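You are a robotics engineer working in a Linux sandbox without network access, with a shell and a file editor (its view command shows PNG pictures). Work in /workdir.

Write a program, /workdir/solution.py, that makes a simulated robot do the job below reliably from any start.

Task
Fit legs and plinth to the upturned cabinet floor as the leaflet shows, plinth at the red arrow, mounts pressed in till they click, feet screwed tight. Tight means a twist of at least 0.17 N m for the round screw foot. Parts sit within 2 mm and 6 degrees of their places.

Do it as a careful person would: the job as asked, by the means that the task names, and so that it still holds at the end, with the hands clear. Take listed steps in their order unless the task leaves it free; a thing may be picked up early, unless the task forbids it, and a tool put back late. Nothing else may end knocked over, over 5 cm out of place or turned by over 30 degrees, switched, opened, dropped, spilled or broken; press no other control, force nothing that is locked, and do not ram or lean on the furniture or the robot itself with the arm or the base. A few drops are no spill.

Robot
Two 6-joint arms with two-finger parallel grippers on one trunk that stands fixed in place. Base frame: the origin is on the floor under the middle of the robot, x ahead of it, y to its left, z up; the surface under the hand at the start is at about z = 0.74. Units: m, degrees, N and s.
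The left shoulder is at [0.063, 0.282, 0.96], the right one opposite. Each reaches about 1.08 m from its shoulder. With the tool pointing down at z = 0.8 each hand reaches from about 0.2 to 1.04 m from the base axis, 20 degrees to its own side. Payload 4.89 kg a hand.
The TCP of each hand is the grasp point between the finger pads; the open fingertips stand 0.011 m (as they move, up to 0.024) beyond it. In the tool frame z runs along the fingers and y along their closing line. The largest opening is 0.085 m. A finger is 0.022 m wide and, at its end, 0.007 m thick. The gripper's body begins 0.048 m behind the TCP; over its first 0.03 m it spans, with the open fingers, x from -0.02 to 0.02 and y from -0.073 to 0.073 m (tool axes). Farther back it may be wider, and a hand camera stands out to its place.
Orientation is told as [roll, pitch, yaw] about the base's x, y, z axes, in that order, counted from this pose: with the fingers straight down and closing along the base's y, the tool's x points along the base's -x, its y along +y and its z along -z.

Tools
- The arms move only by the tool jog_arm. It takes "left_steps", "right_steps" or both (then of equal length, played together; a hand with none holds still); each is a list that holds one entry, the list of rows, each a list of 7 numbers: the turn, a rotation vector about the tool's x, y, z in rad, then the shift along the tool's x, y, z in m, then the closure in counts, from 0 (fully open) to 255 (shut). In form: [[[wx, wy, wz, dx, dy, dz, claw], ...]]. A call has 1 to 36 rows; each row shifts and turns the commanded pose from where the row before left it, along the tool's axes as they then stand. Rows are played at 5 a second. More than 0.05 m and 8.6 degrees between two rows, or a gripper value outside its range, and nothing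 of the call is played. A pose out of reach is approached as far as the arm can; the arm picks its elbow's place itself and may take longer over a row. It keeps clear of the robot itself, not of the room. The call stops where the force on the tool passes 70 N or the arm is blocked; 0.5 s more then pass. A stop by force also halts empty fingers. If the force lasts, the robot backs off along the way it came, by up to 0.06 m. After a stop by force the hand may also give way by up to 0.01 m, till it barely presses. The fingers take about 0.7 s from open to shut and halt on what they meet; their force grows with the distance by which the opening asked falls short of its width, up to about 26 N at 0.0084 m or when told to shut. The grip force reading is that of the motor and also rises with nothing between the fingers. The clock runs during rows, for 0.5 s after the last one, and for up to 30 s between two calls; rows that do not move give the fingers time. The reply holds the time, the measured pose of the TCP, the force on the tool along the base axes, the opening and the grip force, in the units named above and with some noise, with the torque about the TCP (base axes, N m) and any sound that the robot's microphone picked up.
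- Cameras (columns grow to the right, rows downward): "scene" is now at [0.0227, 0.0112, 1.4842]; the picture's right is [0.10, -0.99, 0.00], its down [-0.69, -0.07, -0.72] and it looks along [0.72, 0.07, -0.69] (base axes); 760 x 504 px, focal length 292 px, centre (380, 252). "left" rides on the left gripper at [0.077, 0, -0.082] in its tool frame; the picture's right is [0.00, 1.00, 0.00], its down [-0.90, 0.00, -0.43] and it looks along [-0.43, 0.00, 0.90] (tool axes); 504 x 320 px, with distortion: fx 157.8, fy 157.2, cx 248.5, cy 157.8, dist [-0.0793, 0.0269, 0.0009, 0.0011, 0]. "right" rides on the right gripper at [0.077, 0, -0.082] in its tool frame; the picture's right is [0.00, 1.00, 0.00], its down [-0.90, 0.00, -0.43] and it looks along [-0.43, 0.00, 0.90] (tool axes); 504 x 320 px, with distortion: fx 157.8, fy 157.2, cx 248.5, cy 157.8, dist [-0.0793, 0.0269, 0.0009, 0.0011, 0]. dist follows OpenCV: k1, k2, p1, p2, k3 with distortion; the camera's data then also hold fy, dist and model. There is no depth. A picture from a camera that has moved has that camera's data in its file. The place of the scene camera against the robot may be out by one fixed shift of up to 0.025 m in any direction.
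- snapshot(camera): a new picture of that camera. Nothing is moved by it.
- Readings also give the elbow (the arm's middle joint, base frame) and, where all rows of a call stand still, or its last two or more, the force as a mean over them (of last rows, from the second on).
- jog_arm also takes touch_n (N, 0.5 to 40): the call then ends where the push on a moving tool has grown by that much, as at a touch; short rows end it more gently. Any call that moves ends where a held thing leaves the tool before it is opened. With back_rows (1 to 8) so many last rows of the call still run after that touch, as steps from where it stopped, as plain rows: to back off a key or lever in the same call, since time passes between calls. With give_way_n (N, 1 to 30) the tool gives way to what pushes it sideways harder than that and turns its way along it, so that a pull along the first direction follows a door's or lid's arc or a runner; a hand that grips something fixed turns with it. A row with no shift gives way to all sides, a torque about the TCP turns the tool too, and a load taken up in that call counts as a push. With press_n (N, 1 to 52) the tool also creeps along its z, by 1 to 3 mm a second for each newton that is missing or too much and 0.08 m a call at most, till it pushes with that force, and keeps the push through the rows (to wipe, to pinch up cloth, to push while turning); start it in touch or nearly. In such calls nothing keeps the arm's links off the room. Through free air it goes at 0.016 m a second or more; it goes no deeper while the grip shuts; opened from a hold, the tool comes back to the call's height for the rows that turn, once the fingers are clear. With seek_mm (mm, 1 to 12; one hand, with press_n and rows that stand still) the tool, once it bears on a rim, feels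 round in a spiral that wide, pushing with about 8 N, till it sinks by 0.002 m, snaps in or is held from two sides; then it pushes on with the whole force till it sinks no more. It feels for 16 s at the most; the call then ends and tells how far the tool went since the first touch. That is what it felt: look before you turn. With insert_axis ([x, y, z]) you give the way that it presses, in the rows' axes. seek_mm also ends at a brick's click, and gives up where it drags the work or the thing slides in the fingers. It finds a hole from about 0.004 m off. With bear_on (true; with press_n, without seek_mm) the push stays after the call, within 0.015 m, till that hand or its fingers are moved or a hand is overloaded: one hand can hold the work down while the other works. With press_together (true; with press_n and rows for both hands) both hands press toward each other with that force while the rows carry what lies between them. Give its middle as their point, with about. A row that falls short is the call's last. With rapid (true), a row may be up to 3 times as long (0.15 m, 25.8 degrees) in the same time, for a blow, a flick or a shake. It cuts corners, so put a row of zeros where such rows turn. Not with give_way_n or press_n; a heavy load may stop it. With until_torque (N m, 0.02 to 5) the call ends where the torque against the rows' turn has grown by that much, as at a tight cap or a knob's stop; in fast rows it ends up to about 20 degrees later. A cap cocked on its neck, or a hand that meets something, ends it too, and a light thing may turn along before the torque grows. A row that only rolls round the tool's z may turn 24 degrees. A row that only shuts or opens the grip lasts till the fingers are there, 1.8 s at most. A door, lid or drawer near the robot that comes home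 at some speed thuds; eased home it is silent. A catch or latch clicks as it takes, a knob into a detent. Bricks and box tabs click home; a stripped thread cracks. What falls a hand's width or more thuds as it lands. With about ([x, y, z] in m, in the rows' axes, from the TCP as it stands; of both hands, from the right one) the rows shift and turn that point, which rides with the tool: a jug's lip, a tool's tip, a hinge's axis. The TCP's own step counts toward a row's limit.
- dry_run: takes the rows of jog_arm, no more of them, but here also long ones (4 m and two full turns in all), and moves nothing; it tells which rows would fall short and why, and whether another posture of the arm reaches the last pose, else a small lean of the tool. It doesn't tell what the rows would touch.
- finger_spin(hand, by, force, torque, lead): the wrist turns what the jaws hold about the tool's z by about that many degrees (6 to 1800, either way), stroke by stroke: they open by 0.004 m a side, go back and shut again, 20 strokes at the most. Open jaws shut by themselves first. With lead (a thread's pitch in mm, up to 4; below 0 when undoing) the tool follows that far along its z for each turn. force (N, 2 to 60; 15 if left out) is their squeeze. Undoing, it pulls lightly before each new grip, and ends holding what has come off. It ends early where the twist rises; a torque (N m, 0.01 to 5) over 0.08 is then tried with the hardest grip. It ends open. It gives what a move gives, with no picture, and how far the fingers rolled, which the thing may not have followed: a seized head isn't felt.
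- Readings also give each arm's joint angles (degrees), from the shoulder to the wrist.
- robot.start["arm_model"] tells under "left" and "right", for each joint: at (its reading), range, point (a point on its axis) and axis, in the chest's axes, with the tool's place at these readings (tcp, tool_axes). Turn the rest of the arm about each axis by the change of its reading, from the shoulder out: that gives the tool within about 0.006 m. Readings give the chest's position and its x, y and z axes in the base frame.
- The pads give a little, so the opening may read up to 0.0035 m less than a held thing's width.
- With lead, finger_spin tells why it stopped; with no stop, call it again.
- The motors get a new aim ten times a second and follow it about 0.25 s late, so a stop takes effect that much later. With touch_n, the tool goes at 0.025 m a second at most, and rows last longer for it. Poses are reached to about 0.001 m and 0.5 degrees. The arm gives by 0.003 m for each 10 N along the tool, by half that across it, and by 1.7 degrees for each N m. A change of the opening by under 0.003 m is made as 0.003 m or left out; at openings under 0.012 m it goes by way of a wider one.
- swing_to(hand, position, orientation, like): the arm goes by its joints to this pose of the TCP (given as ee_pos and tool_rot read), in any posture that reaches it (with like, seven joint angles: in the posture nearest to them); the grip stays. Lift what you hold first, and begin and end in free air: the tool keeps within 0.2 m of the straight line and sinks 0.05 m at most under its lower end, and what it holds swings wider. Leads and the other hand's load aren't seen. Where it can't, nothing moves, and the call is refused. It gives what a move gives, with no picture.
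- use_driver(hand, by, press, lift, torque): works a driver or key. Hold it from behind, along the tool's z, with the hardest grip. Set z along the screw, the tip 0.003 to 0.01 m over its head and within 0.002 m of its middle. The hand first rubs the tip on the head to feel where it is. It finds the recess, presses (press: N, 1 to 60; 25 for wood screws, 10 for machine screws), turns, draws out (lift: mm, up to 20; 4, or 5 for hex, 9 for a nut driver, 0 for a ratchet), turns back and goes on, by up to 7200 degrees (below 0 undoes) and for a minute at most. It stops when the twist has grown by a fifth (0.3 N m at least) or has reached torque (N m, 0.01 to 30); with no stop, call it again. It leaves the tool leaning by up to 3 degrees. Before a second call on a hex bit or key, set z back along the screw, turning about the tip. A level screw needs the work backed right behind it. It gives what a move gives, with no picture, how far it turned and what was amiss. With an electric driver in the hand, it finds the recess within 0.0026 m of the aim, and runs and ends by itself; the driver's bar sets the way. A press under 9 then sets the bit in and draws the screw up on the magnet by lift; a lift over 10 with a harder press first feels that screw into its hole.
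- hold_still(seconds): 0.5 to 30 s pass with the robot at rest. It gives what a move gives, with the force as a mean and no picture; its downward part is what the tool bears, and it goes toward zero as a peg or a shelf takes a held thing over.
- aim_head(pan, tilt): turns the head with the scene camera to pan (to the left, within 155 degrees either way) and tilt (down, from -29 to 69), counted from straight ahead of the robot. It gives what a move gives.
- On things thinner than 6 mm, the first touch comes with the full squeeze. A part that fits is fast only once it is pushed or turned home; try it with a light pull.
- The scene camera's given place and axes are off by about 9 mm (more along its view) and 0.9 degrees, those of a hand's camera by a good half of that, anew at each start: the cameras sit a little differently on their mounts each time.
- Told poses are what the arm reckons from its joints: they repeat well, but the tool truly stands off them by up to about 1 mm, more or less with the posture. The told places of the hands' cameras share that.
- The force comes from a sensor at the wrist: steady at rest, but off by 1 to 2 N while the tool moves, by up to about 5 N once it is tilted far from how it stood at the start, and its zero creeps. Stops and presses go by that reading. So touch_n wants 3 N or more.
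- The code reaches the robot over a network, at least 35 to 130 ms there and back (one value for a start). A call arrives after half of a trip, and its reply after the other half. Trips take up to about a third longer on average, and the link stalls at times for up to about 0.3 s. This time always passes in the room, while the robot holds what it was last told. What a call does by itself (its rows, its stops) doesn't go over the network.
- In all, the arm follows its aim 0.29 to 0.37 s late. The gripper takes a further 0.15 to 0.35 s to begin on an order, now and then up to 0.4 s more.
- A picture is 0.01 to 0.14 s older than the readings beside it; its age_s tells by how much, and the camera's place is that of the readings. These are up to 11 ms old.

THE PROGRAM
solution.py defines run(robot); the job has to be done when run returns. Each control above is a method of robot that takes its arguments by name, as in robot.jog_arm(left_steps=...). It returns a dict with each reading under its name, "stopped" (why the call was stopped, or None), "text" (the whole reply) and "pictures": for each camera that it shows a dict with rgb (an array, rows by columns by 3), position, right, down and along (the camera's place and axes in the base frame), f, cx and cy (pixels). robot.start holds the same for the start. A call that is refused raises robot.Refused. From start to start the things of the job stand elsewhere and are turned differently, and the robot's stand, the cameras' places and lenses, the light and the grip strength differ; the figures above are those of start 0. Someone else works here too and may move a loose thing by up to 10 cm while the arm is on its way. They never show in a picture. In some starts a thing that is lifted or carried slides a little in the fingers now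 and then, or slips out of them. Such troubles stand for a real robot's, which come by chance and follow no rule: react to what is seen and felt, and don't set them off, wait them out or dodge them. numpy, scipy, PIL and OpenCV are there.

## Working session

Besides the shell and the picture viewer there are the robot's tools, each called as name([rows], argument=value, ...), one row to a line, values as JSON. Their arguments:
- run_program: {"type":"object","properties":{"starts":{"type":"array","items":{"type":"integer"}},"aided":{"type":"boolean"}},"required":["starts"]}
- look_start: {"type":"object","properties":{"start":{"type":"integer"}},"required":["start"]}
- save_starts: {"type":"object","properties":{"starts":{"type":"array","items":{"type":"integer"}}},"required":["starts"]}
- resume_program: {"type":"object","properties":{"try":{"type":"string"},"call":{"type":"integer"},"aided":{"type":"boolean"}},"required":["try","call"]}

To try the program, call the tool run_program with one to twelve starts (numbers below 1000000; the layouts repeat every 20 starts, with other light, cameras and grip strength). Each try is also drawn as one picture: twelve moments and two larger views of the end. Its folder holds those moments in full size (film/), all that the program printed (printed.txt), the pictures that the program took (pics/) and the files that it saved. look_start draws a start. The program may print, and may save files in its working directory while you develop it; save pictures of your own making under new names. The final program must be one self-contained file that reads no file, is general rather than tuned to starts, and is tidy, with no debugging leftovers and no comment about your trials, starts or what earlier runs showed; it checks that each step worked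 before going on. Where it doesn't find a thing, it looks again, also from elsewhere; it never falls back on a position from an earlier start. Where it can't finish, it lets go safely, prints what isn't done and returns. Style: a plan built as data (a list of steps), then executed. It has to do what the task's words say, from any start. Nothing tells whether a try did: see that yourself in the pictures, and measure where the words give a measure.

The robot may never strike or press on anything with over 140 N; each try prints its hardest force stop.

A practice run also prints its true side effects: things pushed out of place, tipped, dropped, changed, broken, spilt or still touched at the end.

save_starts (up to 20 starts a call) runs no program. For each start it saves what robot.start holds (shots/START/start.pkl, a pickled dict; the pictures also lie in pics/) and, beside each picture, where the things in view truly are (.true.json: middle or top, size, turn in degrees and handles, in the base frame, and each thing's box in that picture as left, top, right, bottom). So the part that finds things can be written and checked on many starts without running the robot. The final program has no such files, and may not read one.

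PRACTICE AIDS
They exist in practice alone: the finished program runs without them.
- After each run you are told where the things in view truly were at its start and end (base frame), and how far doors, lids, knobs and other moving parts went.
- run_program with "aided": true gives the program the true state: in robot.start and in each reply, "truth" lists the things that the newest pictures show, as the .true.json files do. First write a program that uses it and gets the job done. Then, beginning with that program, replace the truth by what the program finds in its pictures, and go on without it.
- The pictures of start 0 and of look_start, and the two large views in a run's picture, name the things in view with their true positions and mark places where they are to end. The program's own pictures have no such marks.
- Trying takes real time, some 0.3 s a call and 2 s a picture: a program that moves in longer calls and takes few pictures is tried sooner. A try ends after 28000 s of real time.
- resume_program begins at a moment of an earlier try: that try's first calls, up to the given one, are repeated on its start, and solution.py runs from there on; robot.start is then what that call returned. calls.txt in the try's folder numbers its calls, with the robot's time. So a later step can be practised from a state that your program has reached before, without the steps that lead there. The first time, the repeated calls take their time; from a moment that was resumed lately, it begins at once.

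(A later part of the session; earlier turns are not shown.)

run_program(starts=[106,115,107,101,110,118,112,119], aided=true)

```text
start 106: the program ran to its end; ended at 1721 s after 979 calls; force stops 0; side effects: none; picture: runs/014_start106/film.png
truly, at the start (base frame, m): upturned cabinet floor middle [0.735, 0.13, 0.75], turned -90.0 degrees; square black leg middle [0.725, 0.344, 0.79], turned -90.0 degrees; square black leg middle [0.725, -0.066, 0.79], turned -177.0 degrees; square black leg middle [0.822, 0.496, 0.789], turned 151.0 degrees; square black leg middle [0.694, -0.13, 0.79], turned -87.0 degrees; orange plinth catch middle [0.625, 0.35, 0.757], turned -90.0 degrees; orange plinth catch middle [0.593, -0.097, 0.757], turned -87.0 degrees; green plinth middle [0.799, -0.176, 0.798], turned -87.0 degrees; silver plinth vent middle [0.871, 0.401, 0.773], turned 38.0 degrees; grey leg mount middle [0.599, 0.604, 0.758], turned -176.0 degrees; grey leg mount middle [0.573, 0.448, 0.763], turned -179.0 degrees; grey leg mount middle [0.6, -0.197, 0.768], turned -87.0 degrees; grey leg mount middle [0.605, -0.291, 0.768], turned -87.0 degrees; round screw foot middle [0.725, 0.538, 0.768], turned -90.0 degrees; round screw foot middle [0.697, 0.44, 0.767], turned -4.0 degrees; round screw foot middle [0.698, -0.208, 0.768], turned -87.0 degrees
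truly, at the end (base frame, m): upturned cabinet floor middle [0.733, 0.133, 0.75], turned -90.0 degrees; square black leg middle [0.825, 0.231, 0.808], turned -91.0 degrees; square black leg middle [0.825, 0.035, 0.808], turned 179.0 degrees; square black leg middle [0.655, 0.035, 0.808], turned -91.0 degrees; orange plinth catch middle [0.645, 0.035, 0.818], turned -90.0 degrees; orange plinth catch middle [0.646, 0.231, 0.818], turned -90.0 degrees; green plinth middle [0.612, 0.133, 0.809], turned -90.0 degrees; silver plinth vent middle [0.607, 0.133, 0.833], turned 90.0 degrees; grey leg mount middle [0.825, 0.035, 0.768], turned -90.0 degrees; grey leg mount middle [0.825, 0.231, 0.768], turned -90.0 degrees; grey leg mount middle [0.655, 0.231, 0.768], turned -90.0 degrees; grey leg mount middle [0.655, 0.035, 0.768], turned -90.0 degrees; round screw foot middle [0.655, 0.035, 0.843], turned 81.0 degrees; round screw foot middle [0.825, 0.231, 0.843], turned -149.0 degrees; round screw foot middle [0.656, 0.231, 0.843], turned 115.0 degrees; round screw foot middle [0.825, 0.035, 0.843], turned 103.0 degrees
mount fitted
mount fitted
mount fitted
mount fitted
leg fitted
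leg fitted
leg fitted
leg fitted
catch fitted
catch fitted
foot fitted
foot fitted
foot fitted
foot fitted
plinth fitted
vent fitted

start 115: the program ran to its end; ended at 1890 s after 1451 calls; force stops 0; side effects: none; picture: runs/014_start115/film.png
truly, at the start (base frame, m): upturned cabinet floor middle [0.685, 0.13, 0.75], turned -90.0 degrees; square black leg middle [0.622, 0.373, 0.789], turned -79.0 degrees; square black leg middle [0.699, -0.073, 0.79], turned -94.0 degrees; square black leg middle [0.771, 0.548, 0.79], turned -90.0 degrees; square black leg middle [0.695, -0.14, 0.79], turned -94.0 degrees; orange plinth catch middle [0.522, 0.349, 0.754], turned -108.0 degrees; orange plinth catch middle [0.597, -0.096, 0.757], turned -94.0 degrees; green plinth middle [0.794, -0.199, 0.798], turned -94.0 degrees; silver plinth vent middle [0.773, 0.4, 0.774], turned -90.0 degrees; grey leg mount middle [0.519, 0.531, 0.761], turned 67.0 degrees; grey leg mount middle [0.511, 0.425, 0.758], turned -48.0 degrees; grey leg mount middle [0.593, -0.196, 0.768], turned -94.0 degrees; grey leg mount middle [0.624, -0.289, 0.767], turned 103.0 degrees; round screw foot middle [0.826, 0.464, 0.758], turned 96.0 degrees; round screw foot middle [0.701, 0.409, 0.767], turned 101.0 degrees; round screw foot middle [0.69, -0.218, 0.768], turned -94.0 degrees
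truly, at the end (base frame, m): upturned cabinet floor middle [0.681, 0.13, 0.75], turned -89.0 degrees; square black leg middle [0.775, 0.035, 0.808], turned -88.0 degrees; square black leg middle [0.612, 0.365, 0.789], turned 89.0 degrees; square black leg middle [0.577, 0.451, 0.777], turned -90.0 degrees; square black leg middle [0.695, -0.14, 0.79], turned -94.0 degrees; orange plinth catch middle [0.522, 0.349, 0.754], turned -108.0 degrees; orange plinth catch middle [0.597, -0.096, 0.757], turned -94.0 degrees; green plinth middle [0.794, -0.199, 0.798], turned -94.0 degrees; silver plinth vent middle [0.773, 0.4, 0.774], turned -90.0 degrees; grey leg mount middle [0.771, 0.23, 0.768], turned -89.0 degrees; grey leg mount middle [0.775, 0.034, 0.768], turned -88.0 degrees; grey leg mount middle [0.601, 0.227, 0.768], turned -88.0 degrees; grey leg mount middle [0.605, 0.031, 0.768], turned 92.0 degrees; round screw foot middle [0.826, 0.464, 0.758], turned 96.0 degrees; round screw foot middle [0.701, 0.409, 0.767], turned 101.0 degrees; round screw foot middle [0.69, -0.218, 0.768], turned -94.0 degrees
mount fitted
mount fitted
mount fitted
setback: the mount does not go in
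setback: the mount does not go in
setback: the mount does not go in
mount fitted
leg fitted
setback: the leg does not go in
setback: the leg does not go in
setback: the leg does not go in
setback: the leg does not go in
setback: the leg does not go in
setback: the leg does not go in
setback: the leg does not go in
setback: the leg does not go in
stopped: too many setbacks; not fitted: 3 x leg, 2 x catch, 4 x foot, 1 x plinth, 1 x vent

start 107: the program ran to its end; ended at 1315 s after 835 calls; force stops 0; side effects: none; picture: runs/014_start107/film.png
truly, at the start (base frame, m): upturned cabinet floor middle [0.735, -0.02, 0.75], turned -90.0 degrees; square black leg middle [0.68, 0.215, 0.789], turned -71.0 degrees; square black leg middle [0.735, -0.213, 0.79], turned -94.0 degrees; square black leg middle [0.775, 0.321, 0.789], turned 14.0 degrees; square black leg middle [0.731, -0.281, 0.79], turned -94.0 degrees; orange plinth catch middle [0.572, 0.211, 0.754], turned -69.0 degrees; orange plinth catch middle [0.606, -0.289, 0.757], turned 81.0 degrees; green plinth middle [0.83, -0.339, 0.798], turned -94.0 degrees; silver plinth vent middle [0.895, 0.299, 0.751], turned -95.0 degrees; grey leg mount middle [0.572, 0.416, 0.762], turned 53.0 degrees; grey leg mount middle [0.569, 0.302, 0.763], turned -156.0 degrees; grey leg mount middle [0.63, -0.356, 0.768], turned 94.0 degrees; grey leg mount middle [0.647, -0.456, 0.767], turned -116.0 degrees; round screw foot middle [0.694, 0.419, 0.767], turned -72.0 degrees; round screw foot middle [0.695, 0.323, 0.767], turned 25.0 degrees; round screw foot middle [0.726, -0.358, 0.768], turned -94.0 degrees
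truly, at the end (base frame, m): upturned cabinet floor middle [0.729, -0.021, 0.75], turned -89.0 degrees; square black leg middle [0.68, 0.215, 0.789], turned -71.0 degrees; square black leg middle [0.735, -0.213, 0.79], turned -94.0 degrees; square black leg middle [0.775, 0.321, 0.789], turned 14.0 degrees; square black leg middle [0.731, -0.281, 0.79], turned -94.0 degrees; orange plinth catch middle [0.572, 0.211, 0.754], turned -69.0 degrees; orange plinth catch middle [0.606, -0.289, 0.757], turned 81.0 degrees; green plinth middle [0.83, -0.339, 0.798], turned -94.0 degrees; silver plinth vent middle [0.896, 0.299, 0.751], turned -95.0 degrees; grey leg mount middle [0.867, 0.212, 0.764], turned 146.0 degrees; grey leg mount middle [0.648, 0.075, 0.768], turned -89.0 degrees; grey leg mount middle [0.653, -0.121, 0.768], turned 92.0 degrees; grey leg mount middle [0.823, -0.117, 0.768], turned -89.0 degrees; round screw foot middle [0.694, 0.419, 0.767], turned -72.0 degrees; round screw foot middle [0.695, 0.323, 0.767], turned 25.0 degrees; round screw foot middle [0.726, -0.358, 0.768], turned -94.0 degrees
mount fitted
mount fitted
mount fitted
setback: the mount does not go in
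setback: the mount does not go in
setback: the mount does not go in
setback: the mount does not go in
setback: the mount does not go in
setback: the mount does not go in
setback: no free way for the arm
setback: no free way for the arm
stopped: too many setbacks; not fitted: 1 x mount, 4 x leg, 2 x catch, 4 x foot, 1 x plinth, 1 x vent

start 101: the program ran to its end; ended at 1753 s after 1271 calls; force stops 0; side effects: none; picture: runs/014_start101/film.png
truly, at the start (base frame, m): upturned cabinet floor middle [0.707, 0.076, 0.75], turned -91.0 degrees; square black leg middle [0.724, 0.3, 0.789], turned 85.0 degrees; square black leg middle [0.717, -0.126, 0.789], turned -161.0 degrees; square black leg middle [0.907, 0.399, 0.757], turned -169.0 degrees; square black leg middle [0.669, -0.184, 0.79], turned -90.0 degrees; orange plinth catch middle [0.512, 0.293, 0.753], turned -98.0 degrees; orange plinth catch middle [0.57, -0.145, 0.757], turned -90.0 degrees; green plinth middle [0.825, -0.251, 0.789], turned 87.0 degrees; silver plinth vent middle [0.773, 0.35, 0.774], turned -90.0 degrees; grey leg mount middle [0.607, 0.537, 0.762], turned 105.0 degrees; grey leg mount middle [0.515, 0.375, 0.763], turned 176.0 degrees; grey leg mount middle [0.581, -0.219, 0.768], turned -56.0 degrees; grey leg mount middle [0.503, -0.332, 0.763], turned -100.0 degrees; round screw foot middle [0.704, 0.541, 0.758], turned 69.0 degrees; round screw foot middle [0.675, 0.458, 0.767], turned -74.0 degrees; round screw foot middle [0.669, -0.262, 0.768], turned -90.0 degrees
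truly, at the end (base frame, m): upturned cabinet floor middle [0.707, 0.076, 0.75], turned -91.0 degrees; square black leg middle [0.801, 0.171, 0.808], turned 88.0 degrees; square black leg middle [0.797, -0.024, 0.808], turned 179.0 degrees; square black leg middle [0.632, 0.176, 0.808], turned -1.0 degrees; square black leg middle [0.627, -0.02, 0.808], turned -92.0 degrees; orange plinth catch middle [0.512, 0.293, 0.753], turned -98.0 degrees; orange plinth catch middle [0.618, -0.02, 0.818], turned -91.0 degrees; green plinth middle [0.825, -0.251, 0.789], turned 87.0 degrees; silver plinth vent middle [0.773, 0.35, 0.774], turned -90.0 degrees; grey leg mount middle [0.627, -0.02, 0.768], turned 89.0 degrees; grey leg mount middle [0.632, 0.176, 0.768], turned 89.0 degrees; grey leg mount middle [0.797, -0.024, 0.768], turned -91.0 degrees; grey leg mount middle [0.802, 0.172, 0.768], turned 88.0 degrees; round screw foot middle [0.704, 0.541, 0.758], turned 69.0 degrees; round screw foot middle [0.675, 0.458, 0.767], turned -74.0 degrees; round screw foot middle [0.669, -0.262, 0.768], turned -90.0 degrees
mount fitted
mount fitted
mount fitted
mount fitted
leg fitted
leg fitted
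leg fitted
solution.py:1814: UserWarning: Gimbal lock detected. Setting third angle to zero since it is not possible to uniquely determine all angles.
  if after: after(self, r, ctx, *a, **k)
leg fitted
catch fitted
setback: the catch is no longer where it was
setback: the catch is no longer where it was
setback: the catch is no longer where it was
setback: the catch is no longer where it was
setback: the catch is no longer where it was
setback: the catch is no longer where it was
setback: the catch is no longer where it was
setback: the catch is no longer where it was
stopped: too many setbacks; not fitted: 1 x catch, 4 x foot, 1 x plinth, 1 x vent

start 110: the program ran to its end; ended at 460 s after 299 calls; force stops 0; side effects: none; picture: runs/014_start110/film.png
truly, at the start (base frame, m): upturned cabinet floor middle [0.835, 0.03, 0.75], turned -90.0 degrees; square black leg middle [0.764, 0.244, 0.789], turned -46.0 degrees; square black leg middle [0.88, -0.153, 0.789], turned 108.0 degrees; square black leg middle [0.915, 0.39, 0.789], turned 1.0 degrees; square black leg middle [0.868, -0.233, 0.79], turned 125.0 degrees; orange plinth catch middle [0.677, 0.246, 0.755], turned 16.0 degrees; orange plinth catch middle [0.727, -0.203, 0.757], turned -88.0 degrees; green plinth middle [0.933, -0.285, 0.798], turned -88.0 degrees; silver plinth vent middle [0.94, 0.301, 0.774], turned -21.0 degrees; grey leg mount middle [0.72, 0.438, 0.768], turned -89.0 degrees; grey leg mount middle [0.722, 0.346, 0.768], turned -89.0 degrees; grey leg mount middle [0.733, -0.303, 0.768], turned -88.0 degrees; grey leg mount middle [0.762, -0.441, 0.763], turned 27.0 degrees; round screw foot middle [0.82, 0.499, 0.757], turned -121.0 degrees;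 round screw foot middle [0.792, 0.351, 0.767], turned 110.0 degrees; round screw foot middle [0.859, -0.318, 0.767], turned -65.0 degrees
truly, at the end (base frame, m): upturned cabinet floor middle [0.835, 0.03, 0.75], turned -90.0 degrees; square black leg middle [0.764, 0.244, 0.789], turned -46.0 degrees; square black leg middle [0.88, -0.153, 0.789], turned 108.0 degrees; square black leg middle [0.915, 0.39, 0.789], turned 1.0 degrees; square black leg middle [0.868, -0.233, 0.79], turned 125.0 degrees; orange plinth catch middle [0.677, 0.246, 0.755], turned 16.0 degrees; orange plinth catch middle [0.727, -0.203, 0.757], turned -88.0 degrees; green plinth middle [0.933, -0.285, 0.798], turned -88.0 degrees; silver plinth vent middle [0.94, 0.301, 0.774], turned -21.0 degrees; grey leg mount middle [0.757, -0.068, 0.768], turned -90.0 degrees; grey leg mount middle [0.927, 0.128, 0.768], turned -90.0 degrees; grey leg mount middle [0.757, 0.128, 0.768], turned -90.0 degrees; grey leg mount middle [0.933, -0.072, 0.778], turned 92.0 degrees; round screw foot middle [0.82, 0.499, 0.757], turned -121.0 degrees; round screw foot middle [0.792, 0.351, 0.767], turned 110.0 degrees; round screw foot middle [0.859, -0.318, 0.767], turned -65.0 degrees
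mount fitted
mount fitted
mount fitted
setback: the mount slipped out of the fingers
setback: the mount cannot be got at
setback: the mount cannot be got at
setback: the mount cannot be got at
setback: the mount cannot be got at
setback: the mount cannot be got at
setback: the mount cannot be got at
setback: the mount cannot be got at
stopped: too many setbacks; not fitted: 1 x mount, 4 x leg, 2 x catch, 4 x foot, 1 x plinth, 1 x vent

start 118: the program ran to its end; ended at 1709 s after 1135 calls; force stops 0; side effects: none; picture: runs/014_start118/film.png
truly, at the start (base frame, m): upturned cabinet floor middle [0.67, -0.072, 0.75], turned -93.0 degrees; square black leg middle [0.714, 0.153, 0.79], turned -70.0 degrees; square black leg middle [0.689, -0.268, 0.79], turned -91.0 degrees; square black leg middle [0.834, 0.318, 0.78], turned -50.0 degrees; square black leg middle [0.688, -0.336, 0.79], turned -91.0 degrees; orange plinth catch middle [0.556, 0.179, 0.757], turned -72.0 degrees; orange plinth catch middle [0.588, -0.297, 0.757], turned -91.0 degrees; green plinth middle [0.753, -0.399, 0.798], turned 86.0 degrees; silver plinth vent middle [0.773, 0.2, 0.774], turned -90.0 degrees; grey leg mount middle [0.577, 0.34, 0.768], turned -90.0 degrees; grey leg mount middle [0.577, 0.248, 0.768], turned -90.0 degrees; grey leg mount middle [0.569, -0.367, 0.767], turned 57.0 degrees; grey leg mount middle [0.552, -0.526, 0.762], turned -122.0 degrees; round screw foot middle [0.705, 0.356, 0.767], turned 151.0 degrees; round screw foot middle [0.648, 0.264, 0.768], turned 34.0 degrees; round screw foot middle [0.687, -0.414, 0.768], turned -91.0 degrees
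truly, at the end (base frame, m): upturned cabinet floor middle [0.667, -0.073, 0.75], turned -91.0 degrees; square black leg middle [0.761, 0.023, 0.808], turned -91.0 degrees; square black leg middle [0.587, -0.17, 0.808], turned -91.0 degrees; square black leg middle [0.584, 0.016, 0.814], turned -95.0 degrees; square black leg middle [0.757, -0.173, 0.809], turned -92.0 degrees; orange plinth catch middle [0.577, -0.169, 0.818], turned -91.0 degrees; orange plinth catch middle [0.573, 0.015, 0.823], turned -95.0 degrees; green plinth middle [0.753, -0.399, 0.798], turned 86.0 degrees; silver plinth vent middle [0.773, 0.2, 0.774], turned -90.0 degrees; grey leg mount middle [0.761, 0.023, 0.768], turned -91.0 degrees; grey leg mount middle [0.587, -0.17, 0.768], turned -91.0 degrees; grey leg mount middle [0.59, 0.023, 0.775], turned 85.0 degrees; grey leg mount middle [0.757, -0.173, 0.769], turned -92.0 degrees; round screw foot middle [0.579, 0.009, 0.857], turned -2.0 degrees; round screw foot middle [0.63, -0.354, 0.767], turned -113.0 degrees; round screw foot middle [0.757, -0.173, 0.845], turned 90.0 degrees
mount fitted
mount fitted
mount fitted
mount fitted
setback: the leg does not go in
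setback: the arm did not get to its place
setback: the arm did not get to its place
leg fitted
leg fitted
leg fitted
solution.py:1814: UserWarning: Gimbal lock detected. Setting third angle to zero since it is not possible to uniquely determine all angles.
  if after: after(self, r, ctx, *a, **k)
leg fitted
catch fitted
catch fitted
foot fitted
setback: the fingers did not get round the part
setback: the arm did not get through: None
setback: the arm did not get to its place
setback: the foot does not go in
setback: the leg is no longer where it was
setback: the foot slipped out of the fingers
setback: the leg is no longer where it was
setback: the leg is no longer where it was
stopped: too many setbacks; not fitted: 3 x foot, 1 x plinth, 1 x vent

start 112: the program ran to its end; ended at 2443 s after 1660 calls; force stops 0; side effects: plinth foot1 is still touched; picture: runs/014_start112/film.png
truly, at the start (base frame, m): upturned cabinet floor middle [0.882, -0.033, 0.75], turned -90.0 degrees; square black leg middle [0.913, 0.203, 0.789], turned -1.0 degrees; square black leg middle [0.911, -0.23, 0.79], turned -165.0 degrees; square black leg middle [1.106, 0.339, 0.757], turned 160.0 degrees; square black leg middle [0.842, -0.256, 0.79], turned -10.0 degrees; orange plinth catch middle [0.736, 0.191, 0.757], turned 78.0 degrees; orange plinth catch middle [0.775, -0.245, 0.757], turned -90.0 degrees; green plinth middle [0.977, -0.335, 0.798], turned -90.0 degrees; silver plinth vent middle [0.973, 0.25, 0.774], turned -90.0 degrees; grey leg mount middle [0.727, 0.384, 0.762], turned -121.0 degrees; grey leg mount middle [0.729, 0.272, 0.762], turned 111.0 degrees; grey leg mount middle [0.777, -0.345, 0.768], turned -90.0 degrees; grey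 leg mount middle [0.814, -0.458, 0.768], turned 31.0 degrees; round screw foot middle [0.932, 0.361, 0.767], turned 70.0 degrees; round screw foot middle [0.84, 0.32, 0.767], turned -2.0 degrees; round screw foot middle [0.885, -0.331, 0.767], turned 75.0 degrees
truly, at the end (base frame, m): upturned cabinet floor middle [0.88, -0.031, 0.75], turned -91.0 degrees; square black leg middle [0.974, 0.064, 0.808], turned -1.0 degrees; square black leg middle [0.801, -0.267, 0.794], turned 91.0 degrees; square black leg middle [0.97, -0.131, 0.808], turned 179.0 degrees; square black leg middle [0.799, -0.127, 0.809], turned -1.0 degrees; orange plinth catch middle [0.801, -0.258, 0.805], turned -179.0 degrees; orange plinth catch middle [0.789, -0.126, 0.819], turned -91.0 degrees; green plinth middle [0.977, -0.335, 0.798], turned -90.0 degrees; silver plinth vent middle [0.973, 0.25, 0.774], turned -90.0 degrees; grey leg mount middle [0.804, 0.069, 0.769], turned -91.0 degrees; grey leg mount middle [0.974, 0.065, 0.768], turned 89.0 degrees; grey leg mount middle [0.799, -0.127, 0.769], turned -91.0 degrees; grey leg mount middle [0.969, -0.131, 0.768], turned 89.0 degrees; round screw foot middle [0.932, 0.361, 0.767], turned 70.0 degrees; round screw foot middle [0.802, -0.271, 0.829], turned -165.0 degrees; round screw foot middle [0.885, -0.331, 0.767], turned 75.0 degrees
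ted
setback: the catch does not go in
setback: the catch does not go in
setback: the catch does not go in
catch fitted
foot fitted
setback: the fingers did not get round the part
setback: the leg is no longer where it was
setback: the leg is no longer where it was
setback: the arm did not get through: stopped in row 2 (right hand): the force on the tool changed by as much as was asked; the commanded pose now lies on the row's line, as far along as the tool got
setback: the leg is no longer where it was
setback: the leg is no longer where it was
setback: the arm did not get through: stopped in row 2 (right hand): the force on the tool changed by as much as was asked; the commanded pose now lies on the row's line, as far along as the tool got
setback: the leg is no longer where it was
stopped: too many setbacks; not fitted: 3 x foot, 1 x plinth, 1 x vent
setback: the arm did not get through: stopped in row 2 (right hand): the force on the tool changed by as much as was asked; the commanded pose now lies on the row's line, as far along as the tool got
setback: the arm did not get through: stopped in row 2 (right hand): the force on the tool changed by as much as was asked; the commanded pose now lies on the row's line, as far along as the tool got
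setback: the arm did not get through: stopped in row 2 (right hand): the force on the tool changed by as much as was asked; the commanded pose now lies on the row's line, as far along as the tool got
setback: the arm did not get through: stopped in row 2 (right hand): the force on the tool changed by as much as was asked; the commanded pose now lies on the row's line, as far along as the tool got
setback: the arm did not get through: stopped in row 2 (right hand): the force on the tool changed by as much as was asked; the commanded pose now lies on the row's line, as far along as the tool got
setback: the arm did not get through: stopped in row 2 (right hand): the force on the tool changed by as much as was asked; the commanded pose now lies on the row's line, as far along as the tool got
setback: the arm did not get through: stopped in row 2 (right hand): the force on the tool changed by as much as was asked; the commanded pose now lies on the row's line, as far along as the tool got
setback: the arm did not get through: stopped in row 2 (right hand): the force on the tool changed by as much as was asked; the commanded pose now lies on the row's line, as far along as the tool got
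the hands could not be taken clear

start 119: the program ran to its end; ended at 2613 s after 1488 calls; force stops 0; side effects: none; picture: runs/014_start119/film.png
truly, at the start (base frame, m): upturned cabinet floor middle [0.881, 0.025, 0.75], turned -92.0 degrees; square black leg middle [0.875, 0.244, 0.79], turned -90.0 degrees; square black leg middle [0.875, -0.165, 0.79], turned -90.0 degrees; square black leg middle [0.938, 0.404, 0.789], turned -112.0 degrees; square black leg middle [0.923, -0.239, 0.789], turned 40.0 degrees; orange plinth catch middle [0.775, 0.25, 0.757], turned -90.0 degrees; orange plinth catch middle [0.775, -0.195, 0.757], turned -90.0 degrees; green plinth middle [0.977, -0.285, 0.798], turned -90.0 degrees; silver plinth vent middle [1.005, 0.296, 0.774], turned 154.0 degrees; grey leg mount middle [0.72, 0.488, 0.758], turned 31.0 degrees; grey leg mount middle [0.728, 0.332, 0.763], turned -109.0 degrees; grey leg mount middle [0.777, -0.295, 0.768], turned -90.0 degrees; grey leg mount middle [0.712, -0.399, 0.763], turned -88.0 degrees; round screw foot middle [1.078, 0.445, 0.758], turned -7.0 degrees; round screw foot middle [0.831, 0.477, 0.767], turned -69.0 degrees; round screw foot middle [0.847, -0.308, 0.767], turned 160.0 degrees
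truly, at the end (base frame, m): upturned cabinet floor middle [0.88, 0.024, 0.75], turned -92.0 degrees; square black leg middle [0.975, 0.119, 0.808], turned -93.0 degrees; square black leg middle [0.799, -0.073, 0.808], turned -91.0 degrees; square black leg middle [0.804, 0.123, 0.808], turned -91.0 degrees; square black leg middle [0.969, -0.077, 0.808], turned -3.0 degrees; orange plinth catch middle [0.794, 0.122, 0.819], turned -89.0 degrees; orange plinth catch middle [0.789, -0.074, 0.819], turned -89.0 degrees; green plinth middle [0.758, 0.024, 0.809], turned -92.0 degrees; silver plinth vent middle [0.81, 0.319, 0.774], turned 90.0 degrees; grey leg mount middle [0.805, 0.124, 0.768], turned 88.0 degrees; grey leg mount middle [0.975, 0.119, 0.768], turned 88.0 degrees; grey leg mount middle [0.969, -0.077, 0.768], turned -91.0 degrees; grey leg mount middle [0.799, -0.072, 0.768], turned 88.0 degrees; round screw foot middle [0.969, -0.077, 0.843], turned 165.0 degrees; round screw foot middle [0.975, 0.119, 0.843], turned -31.0 degrees; round screw foot middle [0.799, -0.075, 0.844], turned 47.0 degrees
mount fitted
mount fitted
mount fitted
setback: the mount is no longer where it was
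mount fitted
leg fitted
leg fitted
leg fitted
leg fitted
catch fitted
catch fitted
foot fitted
foot fitted
foot fitted
foot fitted
setback: no free way for the arm
plinth fitted
setback: the vent does not go in
setback: the arm did not get to its place
setback: the arm did not get to its place
setback: the arm did not get through: None
setback: the arm did not get through: None
setback: the arm did not get to its place
setback: the arm did not get through: None
setback: the arm did not get to its place
stopped: too many setbacks; not fitted: 1 x vent
setback: the arm did not get through: None
setback: the arm did not get through: None
setback: the arm did not get through: None
setback: the arm did not get through: None
setback: the arm did not get through: None
```

View /workdir/runs/014_start106/film.png

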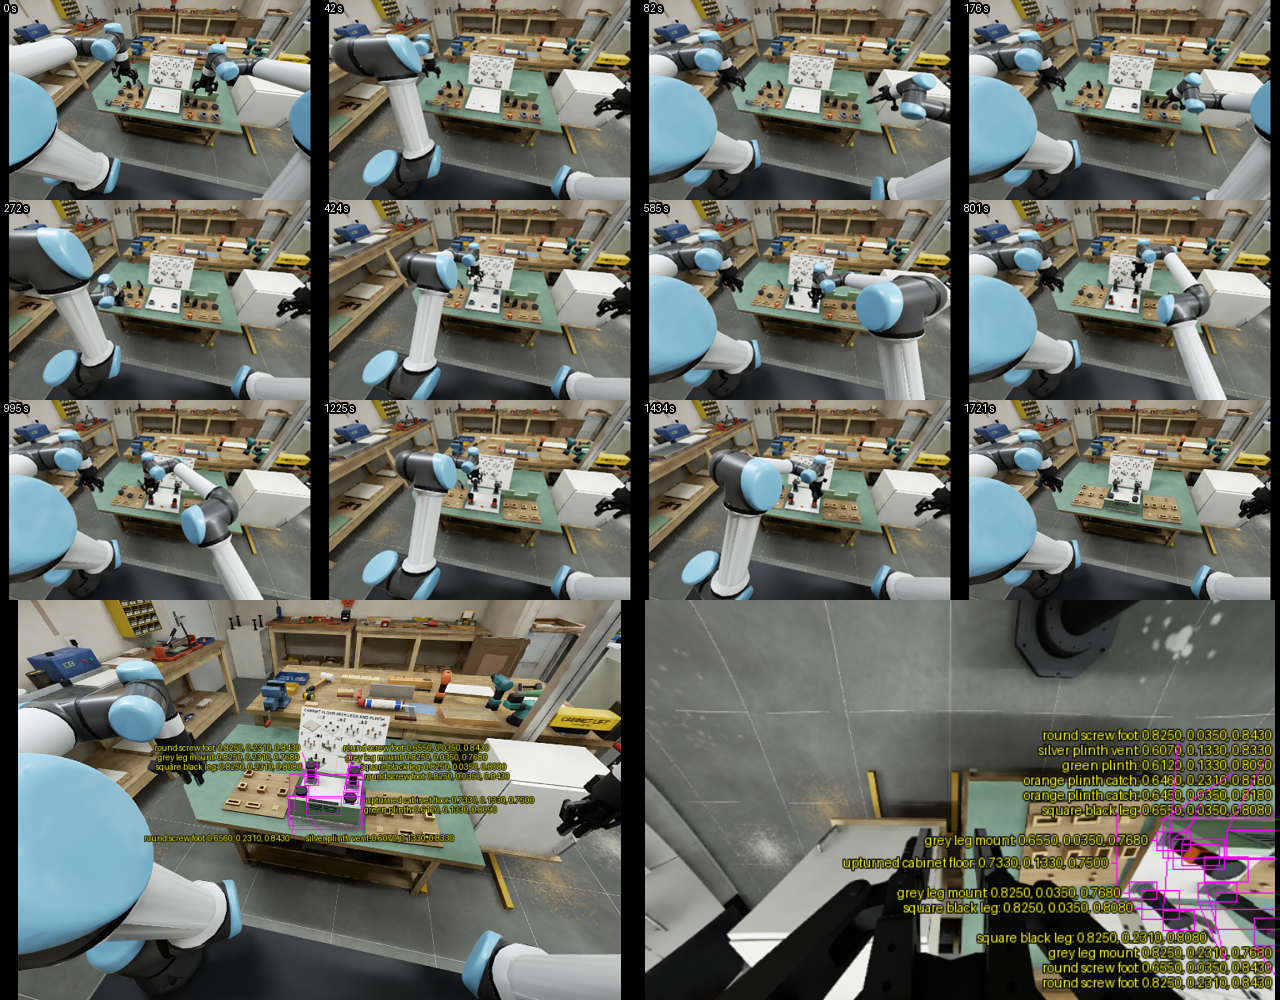

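```bash
cd /workdir; awk '/FIT catch 2/{f=1} f' runs/014_start106/log.txt | cut -c1-210 | awk '/FIT foot 3/{g=1} /FIT plinth/{g=0} !g' | head -100
```

```text
 395  592.8  FIT catch 2 setbacks 0
 395  592.8      choose right [602.8 -96.2 749.8] [ -0.4  -0.3 -87.2] 0.54 (-98, -78, 49.6)
 402  602.9      inspect 0.65 [602.8 -96.3 749.9] [  0.4  -0.3 -87.4] moved 0.1 err [-0.3  0.2  0.8] tilt 1/0 yaw -87/-87.0
 402  602.9      grasp [ 0.   0.  25.8] [ 0.  0. 90.] tool [602.6 -96.2 775.8] [-0.3 -0.4  2.6] gap 50
 407  609.4      take, last match 0.70 err [-0.2  0.3  0.8] tilt 1/0 yaw -87/-87.0
 413  618.6      took [-0.1 -0.2 -0.5] [-0.   0.2  0.5] F [-0.2 -0.1  0.2] T [-0.02 -0.02  0.01] gap 38.8 want 38.6
 416  622.2      grip 0.65 [0. 0. 0.] [0. 0. 0.] gap 38.8 err [0.4 0.1 1.7] tilt 0/0 yaw -88/-88.0
 419  627.8      grip 0.65 [0. 0. 0.] [0. 0. 0.] gap 38.8 err [-0.3 -0.1  1.1] tilt 0/1 yaw -90/-90.0
 419  627.8    seat 0.44 [-0.5  1.3  0. ] yaw -0.7 tool right [655.8 229.9 924. ] [-0.2  0.  -0.1]
 425  633.9      grip 0.65 [0. 0. 0.] [0. 0. 0.] gap 38.8 err [-0.1 -0.1  1.3] tilt 0/1 yaw -90/-91.0
 427  641.9      push [ -0.   -0.  -51.5] 7 short 6.8 F [ 0.1 -0.1  1.5] T [-0.04  0.04  0.01] gap 38.8 [-0.  -0.   1.3] [ 0.2  0.  -0.1]
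 428  643.5      push [-0.  -0.  -7.8] 7 short 7.8 F [0.2 0.2 1.3] T [-0.04  0.01  0.01] gap 38.8 [-0.  -0.   1.3] [ 0.1  0.  -0.1]
 431  645.6      grip 0.65 [0. 0. 0.] [0. 0. 0.] gap 38.8 err [-0.  -0.2  1.6] tilt 0/0 yaw -91/-91.0
 431  645.6    inserted 1.4
 435  651.2    measure 0.52 [0.3 0.5 0.2] [ 0.2 -0.  -0.3] err [ 0.5 -0.4  0.4] tilt 0/0 yaw -91/-91.0
 435  651.2  FIT catch 1 setbacks 0
 435  651.2      choose left [633.  351.9 748.8] [ -0.4   0.  -90.6] 0.45 (98, -78, 49.6)
 443  666.2      inspect 0.53 [633.  352.  747.4] [ -0.6  -0.1 -90.2] moved 1.3 err [-1.9  2.  -1.5] tilt 1/0 yaw -90/-90.0
 443  666.2      grasp [ 0.   0.  25.8] [ 0.  0. 90.] tool [633.3 352.  773.3] [-0.1  0.6 -0.2] gap 50
 448  673.1      take, last match 0.68 err [-1.8  2.  -1.4] tilt 0/0 yaw -90/-90.0
 454  682.3      took [-0.  -0.4 -0.3] [-0.3 -0.  -0. ] F [-1.1 -1.5 -0.5] T [ 0.19 -0.15  0.01] gap 38.8 want 38.6
 457  686.2      grip 0.53 [0. 0. 0.] [0. 0. 0.] gap 38.8 err [-2.4  0.7 -1.2] tilt 0/0 yaw -90/-90.0
 460  691.3      grip 0.53 [0. 0. 0.] [0. 0. 0.] gap 38.8 err [-1.4  0.7 -1.1] tilt 0/0 yaw -90/-90.0
 460  691.3    seat 0.45 [0.4 1.3 0. ] yaw 0.0 tool left [656.7  33.6 921.8] [ 0.1  0.2 -0.2]
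 466  697.2      grip 0.53 [0. 0. 0.] [0. 0. 0.] gap 38.8 err [-2.   0.8 -1.6] tilt 0/0 yaw -90/-90.0
 471  703.6      push [ -0.   -0.  -51.2] 7 short 42.2 F [-0.3 -0.8  0. ] T [ 0.12 -0.04  0.  ] gap 38.8 [-0.1 -0.1 38.1] [-0.2  0.1 -0.1]
 472  705.0      push [ -0.   -0.  -44.6] 7 short 44.3 F [-0.4 -0.8 -1.5] T [ 0.11 -0.06  0.01] gap 38.8 [ 0.2 -0.2 37.8] [-0.2  0.1 -0.1]
 475  707.1      grip 0.53 [0. 0. 0.] [0. 0. 0.] gap 38.8 err [-1.7  0.4 -1.2] tilt 0/0 yaw -90/-90.0
 476  708.4      push [0.  0.  6.8] 30 short 0.0 F [-0.5 -1.4 -1.2] T [ 0.18 -0.06 -0.01] gap 38.8 [-0.3 -0.5 45. ] [-0.2  0.1 -0.1]
 481  719.3      push [ -0.   -0.  -50.9] 7 short 6.8 F [-0.4 -0.4 -0.2] T [ 0.04 -0.07  0.  ] gap 38.8 [ 1.1 -0.2  0.3] [ 0.1  0.1 -0.1]
 484  721.4      grip 0.53 [0. 0. 0.] [0. 0. 0.] gap 38.8 err [-1.7  0.5 -1. ] tilt 0/0 yaw -90/-90.0
 484  721.4    inserted 0.4
 488  726.9    measure 0.55 [-0.5  0.3 -1.1] [ 0.5 -0.   0.2] err [-1.2  2.  -2.6] tilt 0/0 yaw -90/-90.0
 488  726.9  FIT foot 4 setbacks 0
 488  726.9      choose right [ 702.4 -293.8  774.7] [-0.4  0.4  0.7] 0.72 (98, 92, 89.3)
 496  746.1      inspect 0.68 [ 702.5 -293.4  775.3] [-1.4  3.  -5.3] moved 0.8 err [  4.2 -85.5   1. ] tilt 3/0 yaw -5/-87.0
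 496  746.1      grasp [ 0.   0.  14.9] [  0.   0. -90.] tool [ 703.3 -293.1  790.2] [-0.8  3.2  4.7] gap 62
 500  752.7      take, last match 0.56 err [  4.2 -85.5   1.1] tilt 3/0 yaw -6/-87.0
 506  762.1      took [ 0.6  0.3 -0.1] [-0.  -0.3 -0. ] F [ 0.1 -0.5  0.7] T [0.06 0.04 0.01] gap 51.1 want 50.8
 509  765.8      grip 0.68 [0. 0. 0.] [0. 0. 0.] gap 51.1 err [  3.4 -85.3  41.2] tilt 3/0 yaw -6/-87.0
 513  774.4      grip 0.68 [0. 0. 0.] [0. 0. 0.] gap 51.1 err [126.1 243.5 149.5] tilt 0/0 yaw 180/-87.0
 513  774.4    seat 0.62 [1.1 1.5 0. ] yaw 0.1 tool right [824.3  35.5 938.7] [  -0.1   -0.4 -170. ]
 519  780.2      grip 0.68 [0. 0. 0.] [0. 0. 0.] gap 51.1 err [129.7 241.  104.1] tilt 0/0 yaw 180/-87.0
 524  787.9      push [ -0.  -0. -23.] 7 short 7.3 F [0.5 0.  1.3] T [ 0.13 -0.1   0.01] gap 51.1 [-0.6 -0.9 13.1] [-0.2  0.2 -0.5]
 527  790.0      grip 0.68 [0. 0. 0.] [0. 0. 0.] gap 51.1 err [130.4 241.7  88.9] tilt 0/0 yaw 179/-87.0
 527  790.0    inserted 13.1
 527  790.0    SCREW
 528  794.7      stroke span 330 to go 2364 turned 330 False F0 [ 1.2  2.  -0.1] F [-4.7  2.3  2.2] T [0.3  0.44 0.04] gap 51.1 twist 0.04 lean 1
 533  802.1      measure 0.46 [ 1.4 -2.4  9.5] [ 1.1  0.8 -0.1] err [127.5 242.   85.2] tilt 1/0 yaw 180/-87.0
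 537  816.2      take, last match 0.36 err [128.4 241.9  87.1] tilt 1/0 yaw 180/-87.0
 543  825.6      took [-0.  -0.6 -0.1] [-0.4  0.5  0.1] F [ 0.  -0.2  2.8] T [0.   0.   0.01] gap 50.8 want 51.0
 544  830.3      stroke span 330 to go 1710 turned 330 False F0 [ 0.  -0.2  2.8] F [-0.1 -0.1  4.9] T [ 0.15 -0.01  0.06] gap 50.8 twist 0.06 lean 1
 548  843.7      stroke span 330 to go 1380 turned 330 False F0 [-0.4 -0.1 -0.1] F [-0.4 -0.3  5. ] T [-0.05 -0.06  0.05] gap 50.4 twist 0.05 lean 0
 552  856.8      stroke span 330 to go 1050 turned 330 False F0 [ 0.  -0.2 -0.1] F [-0.4 -0.1  3. ] T [ 0.07 -0.04  0.04] gap 51.1 twist 0.04 lean 0
 556  869.7      stroke span 330 to go 720 turned 330 False F0 [-0.2 -0.3  2.8] F [-0.4 -0.2  4.6] T [-0.04 -0.02  0.05] gap 50.4 twist 0.05 lean 0
 563  900.0      stroke span 330 to go 390 turned 330 False F0 [ 0.2  0.3 -0.2] F [0.9 0.1 0. ] T [-0.03 -0.23  0.05] gap 50.8 twist 0.05 lean 1
 585  939.9      stroke span 330 to go 60 turned 181 True F0 [ 0.  -0.3  2.2] F [ 2.4 -3.8  4.8] T [-0.15 -0.05  0.3 ] gap 51.1 twist 0.30 lean 0
 591  948.9      measure 0.54 [ 1.2 -3.3 -0.3] [ 1.2  0.6 -0. ] err [127.7 242.8  75.5] tilt 1/0 yaw 180/-87.0
 895 1592.9  FIT plinth 1 setbacks 0
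 895 1592.9      choose right [ 794.9 -177.7  748.6] [ -0.4  -0.  -87.3] 0.75 (0, -126, 0)
 903 1607.1      inspect 0.70 [ 795.3 -176.3  749.8] [ -0.1   0.  -87.3] moved 1.8 err [ 0.7 -0.2  0.7] tilt 0/0 yaw -87/-87.0
 903 1607.1      grasp [ 0.   0.  52.4] [0. 0. 0.] tool [ 795.3 -176.4  802.2] [ -0.1   0.  -87.3] gap 27
 907 1612.7      take, last match 0.78 err [ 0.8 -0.3  0.5] tilt 0/0 yaw -87/-87.0
 911 1619.3      took [-0.3  0.6 -0.6] [-0.2 -0.1 -0. ] F [-0.5  0.2  0.4] T [-0.06  0.02  0.06] gap 16.1 want 16.0
 914 1623.0      grip 0.70 [0. 0. 0.] [0. 0. 0.] gap 16.1 err [-0.1  0.1  1.1] tilt 0/0 yaw -87/-87.0
 918 1630.6      grip 0.70 [0. 0. 0.] [0. 0. 0.] gap 16.1 err [ 0.4 -0.5  0.5] tilt 0/0 yaw -90/-90.0
 918 1630.6    seat 0.72 [-1.7  2.2  0. ] yaw 0.0 tool right [608.  130.5 883.1] [ -0.1  -0.2 -89.8]
 924 1636.4      grip 0.70 [0. 0. 0.] [0. 0. 0.] gap 16.1 err [0.  0.2 0.9] tilt 0/0 yaw -90/-90.0
 929 1645.7      push [ -0.   -0.  -37.3] 12 short 7.4 F [ 0.  -0.2 -0.6] T [-0.23  0.01  0.07] gap 16.1 [0.1 0.1 0.2] [0.1 0.  0.1]
 932 1647.8      grip 0.70 [0. 0. 0.] [0. 0. 0.] gap 16.1 err [ 0.  -0.3  1. ] tilt 0/0 yaw -90/-90.0
 932 1647.8    inserted 0.3
 936 1653.6    measure 0.73 [0.4 0.1 0.3] [-0.3 -0.1 -0.4] err [ 0.3 -0.5  0.9] tilt 0/0 yaw -91/-90.0
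 936 1653.6  FIT vent 1 setbacks 0
 936 1653.6      choose left [866.  402.3 752.2] [ 3.8  6.8 38. ] 0.29 (0, -126, 54)
 945 1669.5      inspect 0.39 [866.9 401.3 752.4] [ 5.8  6.6 38.9] moved 2.0 err [-2.2  2.2 -1.8] tilt 9/8 yaw 39/39.0
 945 1669.5      grasp [ 0.   0.  38.2] [0. 0. 0.] tool [872.8 401.  790.2] [ 5.8  6.6 38.9] gap 33
 949 1674.7      take, last match 0.45 err [-2.1  2.1 -1.7] tilt 9/8 yaw 39/39.0
 955 1683.1      took [-0.2 -0.6 -0.4] [ 0.1 -0.1 -0.2] F [-1.1 -1.8 -1. ] T [ 0.23 -0.12 -0.03] gap 22.0 want 21.8
 958 1686.8      grip 0.39 [0. 0. 0.] [0. 0. 0.] gap 22.0 err [-0.4  0.8 -1.4] tilt 8/8 yaw 39/39.0
 961 1692.1      grip 0.39 [0. 0. 0.] [0. 0. 0.] gap 22.0 err [-0.2  1.2 -1.3] tilt 0/0 yaw 90/90.0
 961 1692.1    seat 0.73 [-1.3  1.3  0. ] yaw -0.2 tool left [607.9 132.1 949.9] [ 0.3 -0.3 90.4]
 967 1697.9      grip 0.39 [0. 0. 0.] [0. 0. 0.] gap 22.0 err [-0.2  0.6 -1.6] tilt 0/0 yaw 90/90.0
 971 1709.6      push [ -0.  -0. -64.] 10 short 6.1 F [-1.2 -1.8 -0.7] T [ 0.23 -0.25 -0.01] gap 22.0 [ 0.3 -0.8 -0.4] [-0.1 -0.2 -0. ]
 974 1711.7      grip 0.39 [0. 0. 0.] [0. 0. 0.] gap 22.0 err [-0.7  0.7 -1.4] tilt 0/0 yaw 90/90.0
 974 1711.7    inserted -0.5
 978 1717.5    measure 0.42 [ 1.1  0.  -1.5] [-0.3  0.2 -0.1] err [-1.1  1.7 -2.4] tilt 0/0 yaw 90/90.0
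 979 1720.9  END wall 3205
```

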